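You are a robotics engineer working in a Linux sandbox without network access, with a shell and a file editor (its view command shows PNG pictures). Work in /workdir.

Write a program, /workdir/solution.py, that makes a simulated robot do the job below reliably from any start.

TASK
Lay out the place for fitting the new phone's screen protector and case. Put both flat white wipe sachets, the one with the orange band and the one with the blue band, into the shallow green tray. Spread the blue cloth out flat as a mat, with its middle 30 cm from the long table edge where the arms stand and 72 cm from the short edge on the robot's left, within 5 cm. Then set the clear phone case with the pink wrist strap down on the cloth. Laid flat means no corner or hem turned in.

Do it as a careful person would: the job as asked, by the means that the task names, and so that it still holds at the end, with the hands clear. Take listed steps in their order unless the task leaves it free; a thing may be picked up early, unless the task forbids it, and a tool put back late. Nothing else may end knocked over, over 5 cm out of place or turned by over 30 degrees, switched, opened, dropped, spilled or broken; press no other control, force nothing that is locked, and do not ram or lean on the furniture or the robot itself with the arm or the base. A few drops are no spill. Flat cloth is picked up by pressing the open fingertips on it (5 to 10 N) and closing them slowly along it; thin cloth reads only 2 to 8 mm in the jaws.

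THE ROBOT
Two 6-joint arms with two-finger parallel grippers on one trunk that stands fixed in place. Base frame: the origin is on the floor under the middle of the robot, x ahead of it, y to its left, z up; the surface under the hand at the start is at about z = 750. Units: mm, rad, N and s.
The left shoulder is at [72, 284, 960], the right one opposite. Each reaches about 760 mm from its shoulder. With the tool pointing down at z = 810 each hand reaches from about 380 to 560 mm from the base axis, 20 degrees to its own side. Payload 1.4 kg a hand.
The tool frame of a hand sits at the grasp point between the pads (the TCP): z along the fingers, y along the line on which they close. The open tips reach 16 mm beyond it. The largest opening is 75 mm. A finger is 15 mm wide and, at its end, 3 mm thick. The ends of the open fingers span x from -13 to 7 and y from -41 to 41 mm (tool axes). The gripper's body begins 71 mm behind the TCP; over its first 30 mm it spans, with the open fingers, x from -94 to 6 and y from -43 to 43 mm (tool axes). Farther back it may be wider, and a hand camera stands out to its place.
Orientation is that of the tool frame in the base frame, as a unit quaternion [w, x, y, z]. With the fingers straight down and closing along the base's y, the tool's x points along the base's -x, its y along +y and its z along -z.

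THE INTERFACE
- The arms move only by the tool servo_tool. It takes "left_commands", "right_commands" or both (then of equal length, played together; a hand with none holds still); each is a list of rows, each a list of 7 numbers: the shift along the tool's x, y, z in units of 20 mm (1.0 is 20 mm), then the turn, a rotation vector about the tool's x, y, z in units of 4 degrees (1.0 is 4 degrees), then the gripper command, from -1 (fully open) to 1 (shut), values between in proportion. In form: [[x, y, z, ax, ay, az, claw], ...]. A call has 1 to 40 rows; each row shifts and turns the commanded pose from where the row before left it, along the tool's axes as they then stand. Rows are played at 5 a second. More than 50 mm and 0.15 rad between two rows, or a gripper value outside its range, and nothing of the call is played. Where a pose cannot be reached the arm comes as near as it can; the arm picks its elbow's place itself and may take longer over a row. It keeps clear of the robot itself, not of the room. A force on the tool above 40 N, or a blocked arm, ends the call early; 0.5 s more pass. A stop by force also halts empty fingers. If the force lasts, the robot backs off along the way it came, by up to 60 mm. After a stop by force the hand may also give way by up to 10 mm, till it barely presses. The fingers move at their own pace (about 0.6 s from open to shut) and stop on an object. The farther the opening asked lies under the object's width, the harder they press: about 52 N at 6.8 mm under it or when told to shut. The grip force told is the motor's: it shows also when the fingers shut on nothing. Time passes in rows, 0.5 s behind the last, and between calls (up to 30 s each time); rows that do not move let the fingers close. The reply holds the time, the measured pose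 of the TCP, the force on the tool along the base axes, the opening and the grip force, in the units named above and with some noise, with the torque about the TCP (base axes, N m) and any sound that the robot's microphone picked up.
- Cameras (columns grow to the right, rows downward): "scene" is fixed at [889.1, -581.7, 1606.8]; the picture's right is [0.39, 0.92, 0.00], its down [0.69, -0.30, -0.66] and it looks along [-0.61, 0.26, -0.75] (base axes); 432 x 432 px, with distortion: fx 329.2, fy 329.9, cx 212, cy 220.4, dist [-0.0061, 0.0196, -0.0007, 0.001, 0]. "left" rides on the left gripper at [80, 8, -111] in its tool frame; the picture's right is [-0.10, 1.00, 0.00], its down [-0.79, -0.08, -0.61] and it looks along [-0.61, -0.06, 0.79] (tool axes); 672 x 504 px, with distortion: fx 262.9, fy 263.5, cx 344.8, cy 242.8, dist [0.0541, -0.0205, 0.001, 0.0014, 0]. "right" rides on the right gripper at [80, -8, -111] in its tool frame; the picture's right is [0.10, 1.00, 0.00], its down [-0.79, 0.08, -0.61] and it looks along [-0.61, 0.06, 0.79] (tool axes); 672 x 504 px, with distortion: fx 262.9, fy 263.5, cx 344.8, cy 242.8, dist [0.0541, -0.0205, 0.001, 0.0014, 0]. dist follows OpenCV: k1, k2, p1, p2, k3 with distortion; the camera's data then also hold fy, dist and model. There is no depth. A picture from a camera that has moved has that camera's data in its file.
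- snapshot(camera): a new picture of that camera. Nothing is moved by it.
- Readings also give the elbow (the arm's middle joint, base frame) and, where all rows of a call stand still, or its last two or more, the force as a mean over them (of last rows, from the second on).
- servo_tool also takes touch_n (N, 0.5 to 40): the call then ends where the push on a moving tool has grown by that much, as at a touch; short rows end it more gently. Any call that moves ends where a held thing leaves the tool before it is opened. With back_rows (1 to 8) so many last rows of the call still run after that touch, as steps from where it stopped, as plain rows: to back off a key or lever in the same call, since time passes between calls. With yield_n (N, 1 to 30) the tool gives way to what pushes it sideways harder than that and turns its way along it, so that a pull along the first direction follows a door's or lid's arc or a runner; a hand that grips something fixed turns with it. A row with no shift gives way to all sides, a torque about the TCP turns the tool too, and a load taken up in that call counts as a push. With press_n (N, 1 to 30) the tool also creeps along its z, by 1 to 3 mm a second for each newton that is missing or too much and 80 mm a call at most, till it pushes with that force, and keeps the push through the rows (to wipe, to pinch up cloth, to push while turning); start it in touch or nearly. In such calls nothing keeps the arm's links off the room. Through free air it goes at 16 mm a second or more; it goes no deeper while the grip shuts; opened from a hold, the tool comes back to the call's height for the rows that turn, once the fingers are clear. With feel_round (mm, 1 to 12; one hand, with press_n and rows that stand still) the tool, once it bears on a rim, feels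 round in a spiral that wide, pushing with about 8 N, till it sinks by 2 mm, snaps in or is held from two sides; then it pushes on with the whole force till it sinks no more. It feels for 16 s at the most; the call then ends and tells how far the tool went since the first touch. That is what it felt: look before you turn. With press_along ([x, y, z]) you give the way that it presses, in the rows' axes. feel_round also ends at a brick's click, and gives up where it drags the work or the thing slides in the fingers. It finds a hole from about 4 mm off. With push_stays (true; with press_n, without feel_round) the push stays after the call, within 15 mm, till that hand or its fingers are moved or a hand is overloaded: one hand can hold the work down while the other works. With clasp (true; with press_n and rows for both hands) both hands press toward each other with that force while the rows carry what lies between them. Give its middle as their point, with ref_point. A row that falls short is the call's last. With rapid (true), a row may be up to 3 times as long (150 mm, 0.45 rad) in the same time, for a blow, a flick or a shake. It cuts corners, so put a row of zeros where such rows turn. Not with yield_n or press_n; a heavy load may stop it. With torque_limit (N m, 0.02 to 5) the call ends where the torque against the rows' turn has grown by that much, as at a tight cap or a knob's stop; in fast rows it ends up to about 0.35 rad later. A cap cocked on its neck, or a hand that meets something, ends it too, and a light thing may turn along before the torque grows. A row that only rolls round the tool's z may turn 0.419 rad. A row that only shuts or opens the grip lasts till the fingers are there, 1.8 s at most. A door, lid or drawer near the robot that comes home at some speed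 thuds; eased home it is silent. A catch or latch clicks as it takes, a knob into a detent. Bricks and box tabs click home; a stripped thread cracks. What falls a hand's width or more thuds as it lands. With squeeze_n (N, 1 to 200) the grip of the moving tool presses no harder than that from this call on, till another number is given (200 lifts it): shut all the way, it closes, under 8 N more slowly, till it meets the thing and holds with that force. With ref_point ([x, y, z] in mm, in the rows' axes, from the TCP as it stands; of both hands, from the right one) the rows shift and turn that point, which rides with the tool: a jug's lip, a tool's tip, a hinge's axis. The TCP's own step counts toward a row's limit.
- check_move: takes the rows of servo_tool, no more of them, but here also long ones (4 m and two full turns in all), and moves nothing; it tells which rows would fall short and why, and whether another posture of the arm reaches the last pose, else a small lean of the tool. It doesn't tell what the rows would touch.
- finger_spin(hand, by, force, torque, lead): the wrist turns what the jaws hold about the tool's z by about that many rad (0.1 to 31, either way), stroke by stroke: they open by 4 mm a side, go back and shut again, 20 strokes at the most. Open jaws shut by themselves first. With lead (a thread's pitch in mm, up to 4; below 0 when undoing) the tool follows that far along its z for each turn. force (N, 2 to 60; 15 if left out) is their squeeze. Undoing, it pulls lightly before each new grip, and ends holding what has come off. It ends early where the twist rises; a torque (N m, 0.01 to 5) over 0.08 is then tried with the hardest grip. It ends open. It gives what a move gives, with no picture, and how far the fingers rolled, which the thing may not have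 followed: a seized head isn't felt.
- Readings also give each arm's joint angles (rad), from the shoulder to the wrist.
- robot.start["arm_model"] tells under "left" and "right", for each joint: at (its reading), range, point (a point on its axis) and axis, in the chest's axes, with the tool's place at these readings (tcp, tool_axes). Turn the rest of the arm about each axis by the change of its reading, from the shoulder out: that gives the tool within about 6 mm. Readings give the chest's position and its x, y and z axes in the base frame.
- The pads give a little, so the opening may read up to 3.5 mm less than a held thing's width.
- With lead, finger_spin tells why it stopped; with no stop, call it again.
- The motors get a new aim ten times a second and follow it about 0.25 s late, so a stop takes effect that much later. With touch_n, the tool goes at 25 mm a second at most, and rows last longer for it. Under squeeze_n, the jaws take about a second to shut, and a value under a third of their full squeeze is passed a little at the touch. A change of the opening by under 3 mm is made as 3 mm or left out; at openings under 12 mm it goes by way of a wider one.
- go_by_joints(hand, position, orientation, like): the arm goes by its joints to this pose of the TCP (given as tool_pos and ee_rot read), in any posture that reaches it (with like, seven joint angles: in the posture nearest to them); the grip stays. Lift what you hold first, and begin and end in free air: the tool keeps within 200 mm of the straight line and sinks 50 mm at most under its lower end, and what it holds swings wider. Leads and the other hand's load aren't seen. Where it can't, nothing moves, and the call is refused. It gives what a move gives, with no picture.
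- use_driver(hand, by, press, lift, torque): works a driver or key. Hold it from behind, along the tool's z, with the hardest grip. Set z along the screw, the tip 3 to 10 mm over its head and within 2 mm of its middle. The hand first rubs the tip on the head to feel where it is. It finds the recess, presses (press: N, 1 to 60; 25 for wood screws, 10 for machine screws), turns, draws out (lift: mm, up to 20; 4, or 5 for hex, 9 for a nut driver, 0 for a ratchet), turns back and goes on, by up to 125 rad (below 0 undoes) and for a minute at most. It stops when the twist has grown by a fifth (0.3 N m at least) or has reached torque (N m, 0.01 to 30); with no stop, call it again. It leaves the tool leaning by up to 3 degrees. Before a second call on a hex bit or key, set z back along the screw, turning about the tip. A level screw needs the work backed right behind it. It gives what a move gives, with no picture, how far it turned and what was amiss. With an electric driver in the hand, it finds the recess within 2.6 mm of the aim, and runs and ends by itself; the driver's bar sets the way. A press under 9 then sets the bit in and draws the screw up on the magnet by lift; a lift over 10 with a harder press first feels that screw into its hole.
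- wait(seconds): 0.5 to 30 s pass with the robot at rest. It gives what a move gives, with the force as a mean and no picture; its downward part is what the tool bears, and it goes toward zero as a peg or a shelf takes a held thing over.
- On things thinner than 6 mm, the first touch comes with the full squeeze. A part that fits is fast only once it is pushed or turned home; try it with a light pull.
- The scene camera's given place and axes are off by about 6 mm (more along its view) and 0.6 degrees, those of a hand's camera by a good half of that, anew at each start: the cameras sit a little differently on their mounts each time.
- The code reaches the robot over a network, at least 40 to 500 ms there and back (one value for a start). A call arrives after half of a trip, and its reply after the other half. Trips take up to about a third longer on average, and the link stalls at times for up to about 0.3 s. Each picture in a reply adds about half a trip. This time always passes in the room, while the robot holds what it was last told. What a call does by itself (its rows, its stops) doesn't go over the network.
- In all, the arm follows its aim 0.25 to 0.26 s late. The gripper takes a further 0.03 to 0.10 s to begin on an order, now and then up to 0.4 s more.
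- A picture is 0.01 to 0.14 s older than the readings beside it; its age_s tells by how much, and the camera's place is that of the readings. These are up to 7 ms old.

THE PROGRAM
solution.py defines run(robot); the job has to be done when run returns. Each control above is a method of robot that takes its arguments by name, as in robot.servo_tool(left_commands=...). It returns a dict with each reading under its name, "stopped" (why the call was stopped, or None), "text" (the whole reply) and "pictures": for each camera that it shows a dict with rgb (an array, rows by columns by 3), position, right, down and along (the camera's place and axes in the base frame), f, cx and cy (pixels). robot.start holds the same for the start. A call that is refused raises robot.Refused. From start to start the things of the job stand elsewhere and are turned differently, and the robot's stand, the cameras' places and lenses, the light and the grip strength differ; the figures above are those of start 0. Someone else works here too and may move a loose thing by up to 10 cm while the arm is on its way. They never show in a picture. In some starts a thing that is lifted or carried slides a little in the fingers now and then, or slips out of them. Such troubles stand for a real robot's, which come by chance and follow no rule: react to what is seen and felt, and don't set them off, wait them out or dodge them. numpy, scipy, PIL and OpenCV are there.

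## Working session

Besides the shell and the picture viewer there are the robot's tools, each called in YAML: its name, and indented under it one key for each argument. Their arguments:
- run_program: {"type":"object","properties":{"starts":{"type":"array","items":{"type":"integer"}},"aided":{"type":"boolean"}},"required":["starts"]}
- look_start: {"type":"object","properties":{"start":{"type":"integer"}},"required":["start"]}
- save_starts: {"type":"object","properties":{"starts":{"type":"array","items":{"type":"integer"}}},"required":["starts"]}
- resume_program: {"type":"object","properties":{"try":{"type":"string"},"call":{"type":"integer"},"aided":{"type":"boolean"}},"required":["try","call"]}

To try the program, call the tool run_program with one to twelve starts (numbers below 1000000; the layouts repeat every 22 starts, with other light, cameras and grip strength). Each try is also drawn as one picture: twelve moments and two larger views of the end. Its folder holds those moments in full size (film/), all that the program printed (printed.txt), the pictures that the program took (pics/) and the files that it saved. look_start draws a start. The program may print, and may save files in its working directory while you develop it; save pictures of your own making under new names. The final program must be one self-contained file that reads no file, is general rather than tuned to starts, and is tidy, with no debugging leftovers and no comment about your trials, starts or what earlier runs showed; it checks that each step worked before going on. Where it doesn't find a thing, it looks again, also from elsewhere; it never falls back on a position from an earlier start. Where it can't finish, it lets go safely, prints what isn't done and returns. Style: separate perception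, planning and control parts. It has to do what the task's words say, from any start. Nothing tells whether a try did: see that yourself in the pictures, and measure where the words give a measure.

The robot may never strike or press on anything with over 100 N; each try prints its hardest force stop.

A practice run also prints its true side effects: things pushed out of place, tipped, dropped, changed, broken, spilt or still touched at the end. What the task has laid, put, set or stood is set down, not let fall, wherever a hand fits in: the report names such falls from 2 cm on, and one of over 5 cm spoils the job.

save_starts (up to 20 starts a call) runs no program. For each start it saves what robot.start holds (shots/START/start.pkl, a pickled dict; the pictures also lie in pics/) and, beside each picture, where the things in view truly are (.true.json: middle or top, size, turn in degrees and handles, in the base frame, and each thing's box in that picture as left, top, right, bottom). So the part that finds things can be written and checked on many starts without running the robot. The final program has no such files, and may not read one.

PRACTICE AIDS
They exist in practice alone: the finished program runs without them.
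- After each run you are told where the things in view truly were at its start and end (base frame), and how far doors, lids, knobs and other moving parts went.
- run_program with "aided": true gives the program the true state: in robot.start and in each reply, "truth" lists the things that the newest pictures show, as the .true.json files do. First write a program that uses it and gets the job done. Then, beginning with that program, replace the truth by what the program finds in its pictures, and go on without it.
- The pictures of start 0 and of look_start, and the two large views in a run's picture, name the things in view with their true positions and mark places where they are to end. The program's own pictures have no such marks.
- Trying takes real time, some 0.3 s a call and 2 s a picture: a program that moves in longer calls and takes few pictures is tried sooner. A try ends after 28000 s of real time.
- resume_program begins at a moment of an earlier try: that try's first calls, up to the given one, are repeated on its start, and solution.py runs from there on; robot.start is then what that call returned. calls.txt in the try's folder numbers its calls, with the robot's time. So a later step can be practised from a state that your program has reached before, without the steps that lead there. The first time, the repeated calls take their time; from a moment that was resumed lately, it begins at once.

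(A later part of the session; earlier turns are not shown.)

```bash
cd /workdir && cat src/f_job*
```

```text
# ----------------------------------------------------------------------- job

LOOK_HIGH, LOOK_LOW = 75.0, 30.0    # heights of the fingertips for the first and the last look at a thing
CARRY_HEIGHT = 40.0
SQUEEZE = 25.0
LIGHT_PRESS, CLOTH_PRESS, SACHET_PRESS = 2.5, 4.0, 10.0


class Job:
    def __init__(self, robot):
        self.robot = robot
        self.arms = [Arm(robot, side) for side in ("left", "right")]
        self.poses = {}                 # the last known pose of each kind of thing
        self.not_there = []             # (kind, pose) where a close look found nothing
        self.grips = []                 # the tool poses that were tried; a retry prefers others
        self.scene_shift = np.zeros(3)  # brings the scene camera into line with the hands
        self.view = None                # the last picture that plans can be based on
        self.corner = self.mat = None   # the table's corner, and the place for the cloth as the hands find it
        self.clear_spot = None          # where the cloth lay at first

    # Looking

    def park(self, but=None):
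        for arm in self.arms:
            rest = arm.chain.from_polar([210, np.sign(arm.chain.base[1]) * 0.15, TABLE_Z + 290, 0, 0.3, 0])
            if arm is not but and arm.taken_at is None and np.linalg.norm(arm.tool[:3] - rest[:3]) > 35:
                arm.travel(rest, arm.opening, within=30)

    def overview(self):
        """A scene picture with the free hands out of the way."""
        self.park()
        picture = self.robot.snapshot(camera="scene")["pictures"]["scene"]
        self.view = Camera(picture).moved(np.eye(3), 0, self.scene_shift)
        return self.view

    def nearest_arm(self, place):
        return min(self.arms, key=lambda arm: distance(place, arm.chain.base))

    def look_down(self, arm, place, yaw=None):
        """A picture from high over a place, or from as near to it as the arm comes with ease."""
        radius, swing = distance(place, arm.chain.base), bearing(place[:2] - arm.chain.base)
        roll = 0 if yaw is None else np.clip(wrap(yaw - swing), -1.8, 1.8)
        self.park(but=arm)
        arm.travel(arm.chain.from_polar([np.clip(radius, 230, 410), swing, TABLE_Z + 170, roll, 0, 0]), 0, within=30)
        return arm.camera()

    def candidates(self, camera, kind):
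        """Likely poses of a thing in a picture, the best first."""
        def doubt(pose):
            return sum(kind is other and distance(pose, place) < 45 for other, place in self.not_there)
        found = kind.scan(TopView(camera, (400, -30), (450, 680), kind.cell, kind.height))
        scored = [(score * 0.6 ** doubt(pose), pose) for score, pose in found]
        return cheapest((-score, pose) for score, pose in scored if score > kind.least)

    def find(self, kind, scene=None):
        """Search the table for a thing: in the scene picture and, failing that, with the hands' cameras."""
        for pose in self.candidates(scene or self.overview(), kind):
            return pose
        for (swing, radius), arm in itertools.product(((-0.7, 340), (0.2, 300), (-0.3, 410), (1.1, 300)), self.arms):
            if all(other.taken_at is None for other in self.arms):
                camera = self.look_down(arm, arm.chain.base + radius * heading(np.sign(arm.chain.base[1]) * swing))
                for guess in self.candidates(arm.corrected(camera), kind):
                    if (pose := arm.sight(camera, kind, guess)) is not None:
                        return pose
        self.not_there = [spot for spot in self.not_there if spot[0] is not kind]
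        raise Setback(f"the {kind.name} was not found")

    def pose_of(self, kind):
        if kind not in self.poses:
            self.poses[kind] = self.find(kind)
        return self.poses[kind]

    def look_again(self, arm, camera, kind):
        """Bring a thing's pose up to date from a hand's picture; it is forgotten if the thing is not in it."""
        expected = self.pose_of(kind)
        pose = arm.sight(camera, kind, expected)
        if pose is None:
            del self.poses[kind]
            return False
        if kind is TRAY:
            self.poses.update((sachet, carried(self.poses[sachet], expected, pose))
                              for sachet in SACHETS if sachet in self.poses and self.in_tray(sachet))
        self.poses[kind] = pose
        return True

    def others(self, kind):
        return [(other, pose) for other, pose in self.poses.items() if other is not kind]

    def survey(self):
        """Find the things, bring the scene camera into line with the hands, and find the table's corner."""
        scene = self.overview()
        on_table = np.array([self.find(kind, scene) for kind in (TRAY, CLOTH, CASE)])
        tray, rough = on_table[0], scan_table(scene, [], on_table[:, :2])
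        arm = self.nearest_arm(to_world(rough, [200, -170]))
        tray_from_hand = arm.sight(self.look_down(arm, tray), TRAY, tray)
        views = []
        for spot, yaw in (([280, -130], 20), ([130, -200], 90)):
            camera = self.look_down(arm, to_world(rough, spot), rough[2] + yaw * DEG)
            arm.sight(camera, TRAY, tray)
            views.append(arm.corrected(camera))
        scene = self.overview()
        if tray_from_hand is None or distance(self.find(TRAY, scene), tray) > 12:
            raise Setback("the tray is not where it was expected")
        shift = np.array([*(tray_from_hand - tray)[:2], 0])
        self.scene_shift += shift
        scene = scene.moved(np.eye(3), 0, shift)
        self.poses = {kind: pose for kind in KINDS for pose in self.candidates(scene, kind)[:1]}
        self.corner = scan_table(scene, views, on_table[:, :2])
        self.mat = mat_place(self.corner)

    # Taking and setting down

    def feasible(self, arm, tools, opening):
        stops = []
        for tool in tools:
            above = at_height(tool, CARRY_HEIGHT)
            stops += [above, tool, above] if tool[2] < above[2] else [tool]
        return arm.can_visit(stops, opening)

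    def choose(self, options, opening, arms=None):
        """The arm and the tool poses of the best option that the robot can carry out."""
        def doubt(arm, tool):
            tried = sum(distance(tool, old) < 40 and np.abs(wrap(tool[3:] - old[3:])).max() < 0.15 for old in self.grips)
            at_hand = distance(tool, arm.tool) < 120 and abs(wrap(tool[3] - arm.tool[3])) < 0.6
            return 2 * tried - at_hand
        ranked = cheapest((cost + doubt(arm, tools[0]), (arm, tools))
                          for arm in arms or self.arms for cost, tools in options(arm.chain) if np.isfinite(cost))
        blocked = []
        for arm, tools in ranked[:150]:
            if not any(tools[0] is grip for grip in blocked):
                self.park(but=arm)
                if self.feasible(arm, tools, opening):
                    return arm, tools
                if not self.feasible(arm, tools[:1], opening):
                    blocked.append(tools[0])
        raise OutOfReach("no hand can reach it")

    def approach(self, kind, options, opening):
        """Bring a hand just over its grip on a thing, which is measured anew on the way down."""
        arm, height = None, LOOK_HIGH
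        for _ in range(9):
            pose = self.pose_of(kind)
            if arm is None:
                planned = pose
                arm, tools = self.choose(lambda chain: options(chain, planned), opening)
                if distance(tools[0], arm.tool) > 40 or np.abs(wrap(tools[0][3:] - arm.tool[3:])).max() > 0.3:
                    height = LOOK_HIGH
            grip = follow(tools[0], planned, pose)
            arm.travel(at_height(grip, height), opening, within=12 if height == LOOK_HIGH else 5)
            camera = arm.camera()
            if not self.look_again(arm, camera, kind):
                self.not_there.append((kind, pose))
                self.grips.append(grip)
                raise Setback(f"the {kind.name} is not where it was expected")
            self.view, pose = arm.corrected(camera), self.poses[kind]
            grip = follow(tools[0], planned, pose)
            shifted = distance(pose, planned) > 12 or abs(wrap(pose[2] - planned[2])) > 0.15
            if shifted or not self.feasible(arm, [grip, *tools[1:]], opening):
                arm = None
            elif height == LOOK_LOW and distance(grip, arm.tool) < 8 and abs(arm.height - height) < 10:
                return arm, [grip, *tools[1:]]
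            height = LOOK_LOW
        raise Setback(f"the hand did not settle over the {kind.name}")

    def lift(self, arm, pick):
        self.grips.append(pick)
        arm.taken_at = pick
        arm.rise(CARRY_HEIGHT, 6.0)

    def set_down(self, arm, place):
        arm.touch_down(place, LIGHT_PRESS)
        arm.set_fingers([min(arm.width + 13, OPEN)] * 4)
        arm.taken_at = None
        arm.rise(55, 10.0)

    def recover(self):
        """After a setback, put back what a hand may still hold, and lift the hands."""
        for arm in self.arms:
            if arm.taken_at is not None:
                with contextlib.suppress(Setback, self.robot.Refused):
                    arm.move(at_height(arm.taken_at, max(arm.height, CARRY_HEIGHT)), 15.0)
            if arm.taken_at is not None:
                self.set_down(arm, at_height(arm.tool, 12))
            arm.rise(55, 10.0)

    # The sachets

    def in_tray(self, kind):
        return gap(self.pose_of(TRAY), TRAY_HALF - [26, 24], self.pose_of(kind)[:2]) < 0

    def put_sachet(self, kind):
        def others():
            return [pose for other, pose in self.others(kind) if other in SACHETS]

        def options(chain, pose):
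            return sachet_options(chain, pose, self.pose_of(TRAY), others(), self.others(kind), self.corner)

        def slots(chain):
            return [(cost + tipping_cost(pick, tool), [tool]) for cost, tool in slot_options(chain, self.pose_of(TRAY), others())]
        tray = self.pose_of(TRAY)
        arm, (pick, place) = self.approach(kind, options, OPEN)
        sachet = self.poses.pop(kind)
        arm.touch_down(at_height(pick, -4), SACHET_PRESS)
        arm.set_fingers([*np.linspace(71, 43, 8), 0, 0, 0], squeeze_n=SQUEEZE)
        self.lift(arm, pick)
        if abs(arm.width - grip_width(pick, sachet)) > 5:
            raise Setback(f"the {kind.name} was not gripped")
        for _ in range(4):
            arm.move(at_height(place, CARRY_HEIGHT), 15.0)
            seen = self.look_again(arm, arm.camera(), TRAY)
            place, tray = follow(place, tray, self.pose_of(TRAY)), self.pose_of(TRAY)
            if seen and distance(place, arm.tool) < 30:
                break
            _, (place,) = self.choose(slots, 0, [arm])
        else:
            raise Setback("the tray was not seen under the hand")
        arm.move(at_height(place, CARRY_HEIGHT), 8.0, within=5)
        self.set_down(arm, at_height(place, 4))
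        self.poses[kind] = carried(sachet, pick[[0, 1, 3]], place[[0, 1, 3]])

    def check_tray(self, sachets):
        arm = self.nearest_arm(self.pose_of(TRAY))
        camera = self.look_down(arm, self.pose_of(TRAY))
        for kind in (TRAY, *sachets):
            self.look_again(arm, camera, kind)
        for kind in sachets:
            if kind not in self.poses or not self.in_tray(kind):
                raise Setback(f"the {kind.name} is not seen in the tray")

    def fill_tray(self):
        for count, kind in enumerate(SACHETS, 1):
            missing = not self.in_tray(kind)
            if missing:
                self.put_sachet(kind)
            if missing or count == len(SACHETS):
                self.check_tray(SACHETS[:count])

    # The cloth

    def lay_cloth(self):
        def options(chain, pose):
            return cloth_options(chain, pose, self.mat, self.others(CLOTH), self.corner)
        if self.case_on_cloth() and distance(self.pose_of(CLOTH), self.mat) < 32:
            return
        for allowed in (14, 14, 20, 30):
            from_afar = self.candidates(self.overview(), CLOTH)
            arm, (start, waypoint, _) = self.approach(CLOTH, options, CLOTH_OPENING)
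            cloth = self.pose_of(CLOTH)
            for pose in from_afar[:1]:
                if distance(pose, cloth) < 35:      # the table's edges were measured in the scene picture too
                    self.mat = mat_place(self.corner) + 0.7 * (cloth - pose)[:2]
            if self.clear_spot is None:
                self.clear_spot = cloth[:2]
            if distance(cloth, self.mat) < allowed:
                arm.rise(55)
                return
            end = np.array([*(start[:2] + self.mat - cloth[:2]), *start[2:]])
            self.grips.append(start)
            del self.poses[CLOTH]
            arm.touch_down(start, CLOTH_PRESS)
            arm.slide([waypoint, end] if distance(start, end) > 60 else [end], CLOTH_PRESS)
            arm.rise(55, 10.0)
            self.poses[CLOTH] = np.array([*self.mat, cloth[2]])
        raise Setback("the cloth does not come to its place")

    # The case

    def case_on_cloth(self):
        return CASE in self.poses and distance(self.poses[CASE], self.pose_of(CLOTH)) < 42

    def carry_case(self, goals, on_to_cloth):
        def options(chain, pose):
            return case_options(chain, pose, sheets(self.view, pose), goals)
        self.overview()
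        arm, (pick, up, over, place) = self.approach(CASE, options, CASE_OPENING)
        case = self.poses.pop(CASE)
        arm.touch_down(pick, LIGHT_PRESS)
        arm.set_fingers([20, 14, 14])
        arm.press(LIGHT_PRESS)
        arm.set_fingers([0] * 5, squeeze_n=SQUEEZE)
        self.lift(arm, pick)
        if arm.width < 0.3:
            raise Setback("the case was not gripped")
        arm.move(up, 15.0, within=20)
        arm.move(over, 22.0, within=12)
        arm.move(at_height(place, CARRY_HEIGHT), 12.0)
        cloth = self.pose_of(CLOTH)
        if on_to_cloth and (seen := arm.sight(arm.camera(), CLOTH, cloth)) is not None:
            place[:2] += (seen - cloth)[:2]
            self.poses[CLOTH] = seen
            arm.move(at_height(place, CARRY_HEIGHT), 8.0, within=6)
        self.set_down(arm, at_height(place, 3))
        self.poses[CASE] = carried(case, pick[[0, 1, 3]], place[[0, 1, 3]])

    def set_case(self):
        self.pose_of(CASE)
        if not self.case_on_cloth():
            goals = list(places_on_cloth(self.pose_of(CLOTH)))
            try:
                self.carry_case(goals, True)
            except OutOfReach:
                chains = [arm.chain for arm in self.arms]
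                self.carry_case(list(staging_places(chains, self.clear_spot, goals, self.others(CASE), self.corner)), False)
                self.carry_case(goals, True)
        arm = self.nearest_arm(self.pose_of(CLOTH))
        camera = self.look_down(arm, self.pose_of(CLOTH))
        for kind in (CASE, CLOTH):
            self.look_again(arm, camera, kind)
        if not self.case_on_cloth():
            raise Setback("the case is not seen on the cloth")

    # All steps

    def attempt(self, step, tries=6):
        for _ in range(tries):
            try:
                step()
                return True
            except (Setback, self.robot.Refused) as trouble:
                print(f"Setback: {trouble}")
                with contextlib.suppress(Setback, self.robot.Refused):
                    self.recover()
        return False

    def work(self):
        """Go through the steps in their order until a round finds nothing left to do. Returns what is not done."""
        steps = {"both sachets in the tray": self.fill_tray,
                 "the cloth flat at its place": self.lay_cloth,
                 "the case on the cloth": self.set_case}
        if not self.attempt(self.survey, 3):
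            return list(steps)
        for _ in range(4):
            handled = len(self.grips)
            for index, step in enumerate(steps.values()):
                if not self.attempt(step):
                    return list(steps)[index:]
            if len(self.grips) == handled:
                return []
        return ["the last check"]


def run(robot):
    job = Job(robot)
    undone = job.work()
    job.attempt(job.park, 2)
    print("Not done: " + "; ".join(undone) if undone else "The job is done.")
```

run_program:
  starts: [5,18,7,1]

```text
start 5: the program ran to its end; ended at 246 s after 176 calls; force stops 0; side effects: none; picture: runs/019_start5/film.png
truly, at the start (base frame, mm): dry wipe sachet middle [434.0, 84.0, 751.0], turned -159.0 degrees; fitting tray middle [488.0, -206.0, 756.0], turned -142.0 degrees; wet wipe sachet middle [284.0, -194.0, 751.0], turned -40.0 degrees; microfibre cloth middle [213.0, -287.0, 751.0], its own corners [[206.0, -179.0, 751.0], [110.0, -291.0, 751.0], [219.0, -390.0, 751.0], [315.0, -278.0, 751.0]], 100% lying open; clear middle patch top [198.0, -509.0, 750.0], turned -135.0 degrees; clear phone case middle [676.0, -133.0, 758.0], turned -178.0 degrees; new phone middle [536.0, -429.0, 755.0], turned -135.0 degrees; card holder middle [39.0, -614.0, 752.0], turned -137.0 degrees; triangle card middle [-8.0, -601.0, 751.0], turned -99.0 degrees; felt squeegee middle [442.0, -633.0, 753.0], turned -123.0 degrees
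truly, at the end (base frame, mm): dry wipe sachet middle [468.0, -178.0, 755.0], turned -142.0 degrees; fitting tray middle [488.0, -206.0, 756.0], turned -142.0 degrees; wet wipe sachet middle [513.0, -238.0, 755.0], turned -52.0 degrees; microfibre cloth middle [201.0, -514.0, 750.0], its own corners [[191.0, -407.0, 751.0], [97.0, -521.0, 751.0], [209.0, -617.0, 751.0], [302.0, -503.0, 751.0]], 100% lying open; clear middle patch top [198.0, -509.0, 750.0], turned -135.0 degrees; clear phone case middle [203.0, -510.0, 756.0], turned -15.0 degrees; wrist strap middle [258.0, -365.0, 754.0]; strap collar middle [224.0, -404.0, 756.0], turned to 1.0 degrees (shut -95.0, open 95.0); strap ring middle [221.0, -422.0, 756.0], turned to 29.8 degrees (shut -55.0, open 105.0); new phone middle [536.0, -429.0, 755.0], turned -135.0 degrees
truly, parts that move: strap collar turns from -95 (shut) to 95 (open) degrees: -0.8 at the start, -0.8 to 88.2 on the way, 1 at the end; strap ring turns from -55 (shut) to 105 (open) degrees: 0.1 at the start, -29.4 to 32.5 on the way, 29.8 at the end

start 18: the program ran to its end; ended at 327 s after 257 calls; force stops 0; side effects: none; picture: runs/019_start18/film.png
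truly, at the start (base frame, mm): dry wipe sachet middle [272.0, 274.0, 751.0], turned 67.0 degrees; fitting tray middle [407.0, 162.0, 756.0], turned -173.0 degrees; wet wipe sachet middle [298.0, 102.0, 751.0], turned 64.0 degrees; microfibre cloth middle [354.0, -102.0, 751.0], its own corners [[272.0, -31.0, 751.0], [284.0, -179.0, 751.0], [431.0, -171.0, 751.0], [419.0, -24.0, 751.0]], 100% lying open; clear middle patch top [500.0, -270.0, 750.0], turned -90.0 degrees; clear phone case middle [572.0, 334.0, 758.0], turned -133.0 degrees; screen protector middle [536.0, 354.0, 751.0], turned -170.0 degrees; backing film middle [540.0, 355.0, 751.0], turned -170.0 degrees; paper sleeve middle [534.0, 369.0, 752.0]; wrist strap middle [643.0, 203.0, 754.0]; trapezium card middle [336.0, -491.0, 750.0], turned -85.0 degrees; card holder middle [462.0, -457.0, 752.0], turned -92.0 degrees; triangle card middle [420.0, -481.0, 751.0], turned -54.0 degrees; strap collar middle [647.0, 258.0, 756.0], turned to -0.8 degrees (shut -95.0, open 95.0); circle card middle [400.0, -503.0, 750.0], turned -90.0 degrees; star card middle [360.0, -513.0, 751.0], turned -90.0 degrees
truly, at the end (base frame, mm): dry wipe sachet middle [401.0, 208.0, 755.0], turned 7.0 degrees; fitting tray middle [407.0, 169.0, 756.0], turned -173.0 degrees; wet wipe sachet middle [411.0, 133.0, 755.0], turned 97.0 degrees; microfibre cloth middle [497.0, -294.0, 750.0], its own corners [[417.0, -221.0, 751.0], [426.0, -369.0, 750.0], [573.0, -364.0, 751.0], [564.0, -216.0, 751.0]], 100% lying open; clear middle patch top [500.0, -270.0, 750.0], turned -90.0 degrees; clear phone case middle [497.0, -301.0, 756.0], turned 131.0 degrees; wrist strap middle [374.0, -404.0, 754.0]; strap collar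 middle [421.0, -379.0, 756.0], turned to 1.1 degrees (shut -95.0, open 95.0); trapezium card middle [336.0, -491.0, 750.0], turned -85.0 degrees; star card middle [360.0, -513.0, 751.0], turned -90.0 degrees; triangle card middle [420.0, -481.0, 751.0], turned -54.0 degrees; circle card middle [400.0, -503.0, 750.0], turned -90.0 degrees; card holder middle [462.0, -457.0, 752.0], turned -92.0 degrees; paper sleeve middle [535.0, 370.0, 753.0]; screen protector middle [536.0, 354.0, 752.0], turned -171.0 degrees; backing film middle [540.0, 355.0, 752.0], turned -171.0 degrees
truly, parts that move: strap collar turns from -95 (shut) to 95 (open) degrees: -0.8 at the start, -3 to 86.4 on the way, 1.1 at the end; new phone power key slides from 0 (shut) to 1 (open) mm: -0 at the start, -0 to -0 on the way, -0 at the end; new phone volume down key slides from 0 (shut) to 1 (open) mm: -0 at the start, -0 to -0 on the way, -0 at the end; strap ring turns from -55 (shut) to 105 (open) degrees: 0.1 at the start, -25.3 to 43.1 on the way, 39.5 at the end

start 7: the program ran to its end; ended at 241 s after 145 calls; force stops 0; side effects: none; picture: runs/019_start7/film.png
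truly, at the start (base frame, mm): dry wipe sachet middle [479.0, 57.0, 751.0], turned 3.0 degrees; fitting tray middle [486.0, -83.0, 756.0], turned 132.0 degrees; wet wipe sachet middle [358.0, -164.0, 751.0], turned -37.0 degrees; microfibre cloth middle [284.0, -287.0, 751.0], its own corners [[276.0, -179.0, 751.0], [180.0, -291.0, 751.0], [290.0, -390.0, 751.0], [386.0, -278.0, 751.0]], 100% lying open; clear middle patch top [269.0, -509.0, 750.0], turned -135.0 degrees; clear phone case middle [747.0, -133.0, 758.0], turned -178.0 degrees; card holder middle [109.0, -614.0, 752.0], turned -137.0 degrees; triangle card middle [63.0, -601.0, 751.0], turned -99.0 degrees; new phone middle [607.0, -429.0, 755.0], turned -135.0 degrees; felt squeegee middle [512.0, -632.0, 753.0], turned -123.0 degrees
truly, at the end (base frame, mm): dry wipe sachet middle [454.0, -109.0, 755.0], turned -48.0 degrees; fitting tray middle [485.0, -83.0, 756.0], turned 131.0 degrees; wet wipe sachet middle [520.0, -55.0, 755.0], turned 132.0 degrees; microfibre cloth middle [278.0, -486.0, 750.0], its own corners [[272.0, -378.0, 751.0], [174.0, -488.0, 751.0], [282.0, -589.0, 751.0], [380.0, -478.0, 751.0]], 100% lying open; clear middle patch top [269.0, -509.0, 750.0], turned -135.0 degrees; clear phone case middle [280.0, -490.0, 756.0], turned 15.0 degrees; wrist strap middle [257.0, -335.0, 754.0]; strap collar middle [247.0, -387.0, 756.0], turned to 1.0 degrees (shut -95.0, open 95.0); card holder middle [109.0, -614.0, 752.0], turned -137.0 degrees
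truly, parts that move: strap collar turns from -95 (shut) to 95 (open) degrees: -0.8 at the start, -0.8 to 90.1 on the way, 1 at the end; strap ring turns from -55 (shut) to 105 (open) degrees: 0.1 at the start, -33 to 29.2 on the way, 28.1 at the end

start 1: the program ran to its end; ended at 268 s after 188 calls; force stops 1, the hardest at 40 N; side effects: none; picture: runs/019_start1/film.png
truly, at the start (base frame, mm): dry wipe sachet middle [198.0, 232.0, 751.0], turned 33.0 degrees; fitting tray middle [351.0, 235.0, 756.0], turned -10.0 degrees; wet wipe sachet middle [211.0, 84.0, 751.0], turned 159.0 degrees; microfibre cloth middle [304.0, -52.0, 751.0], its own corners [[222.0, 18.0, 751.0], [234.0, -129.0, 751.0], [381.0, -121.0, 751.0], [369.0, 26.0, 751.0]], 100% lying open; clear middle patch top [450.0, -220.0, 750.0], turned -90.0 degrees; clear phone case middle [522.0, 384.0, 758.0], turned -133.0 degrees; screen protector middle [486.0, 404.0, 751.0], turned -170.0 degrees; backing film middle [490.0, 405.0, 751.0], turned -170.0 degrees; paper sleeve middle [484.0, 419.0, 752.0]; wrist strap middle [593.0, 253.0, 754.0]; card holder middle [411.0, -407.0, 752.0], turned -92.0 degrees; new phone middle [632.0, 76.0, 755.0], turned -90.0 degrees; triangle card middle [369.0, -431.0, 751.0], turned -54.0 degrees; strap collar middle [597.0, 308.0, 756.0], turned to -0.8 degrees (shut -95.0, open 95.0); trapezium card middle [286.0, -441.0, 750.0], turned -86.0 degrees; circle card middle [350.0, -453.0, 750.0], turned -90.0 degrees
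truly, at the end (base frame, mm): dry wipe sachet middle [353.0, 270.0, 755.0], turned 80.0 degrees; fitting tray middle [349.0, 236.0, 756.0], turned -10.0 degrees; wet wipe sachet middle [351.0, 193.0, 755.0], turned 169.0 degrees; microfibre cloth middle [452.0, -209.0, 750.0], its own corners [[368.0, -141.0, 751.0], [384.0, -288.0, 751.0], [531.0, -276.0, 751.0], [515.0, -129.0, 751.0]], 100% lying open; clear middle patch top [450.0, -220.0, 750.0], turned -90.0 degrees; clear phone case middle [459.0, -212.0, 756.0], turned 88.0 degrees; trapezium card middle [286.0, -441.0, 750.0], turned -86.0 degrees; strap collar middle [351.0, -216.0, 758.0], turned to -4.6 degrees (shut -95.0, open 95.0); wrist strap middle [348.0, -209.0, 755.0]; star card middle [309.0, -463.0, 751.0], turned -90.0 degrees; triangle card middle [369.0, -431.0, 751.0], turned -54.0 degrees; circle card middle [350.0, -453.0, 750.0], turned -90.0 degrees; card holder middle [411.0, -407.0, 752.0], turned -92.0 degrees; screen protector middle [490.0, 405.0, 753.0], turned -171.0 degrees; square card middle [250.0, -558.0, 750.0], turned -80.0 degrees; clear wrapper middle [383.0, -533.0, 752.0]
truly, parts that move: strap collar turns from -95 (shut) to 95 (open) degrees: -0.8 at the start, -15.8 to 93.9 on the way, -4.6 at the end; strap ring turns from -55 (shut) to 105 (open) degrees: 0.1 at the start, 0.1 to 35.3 on the way, 34.6 at the end
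```

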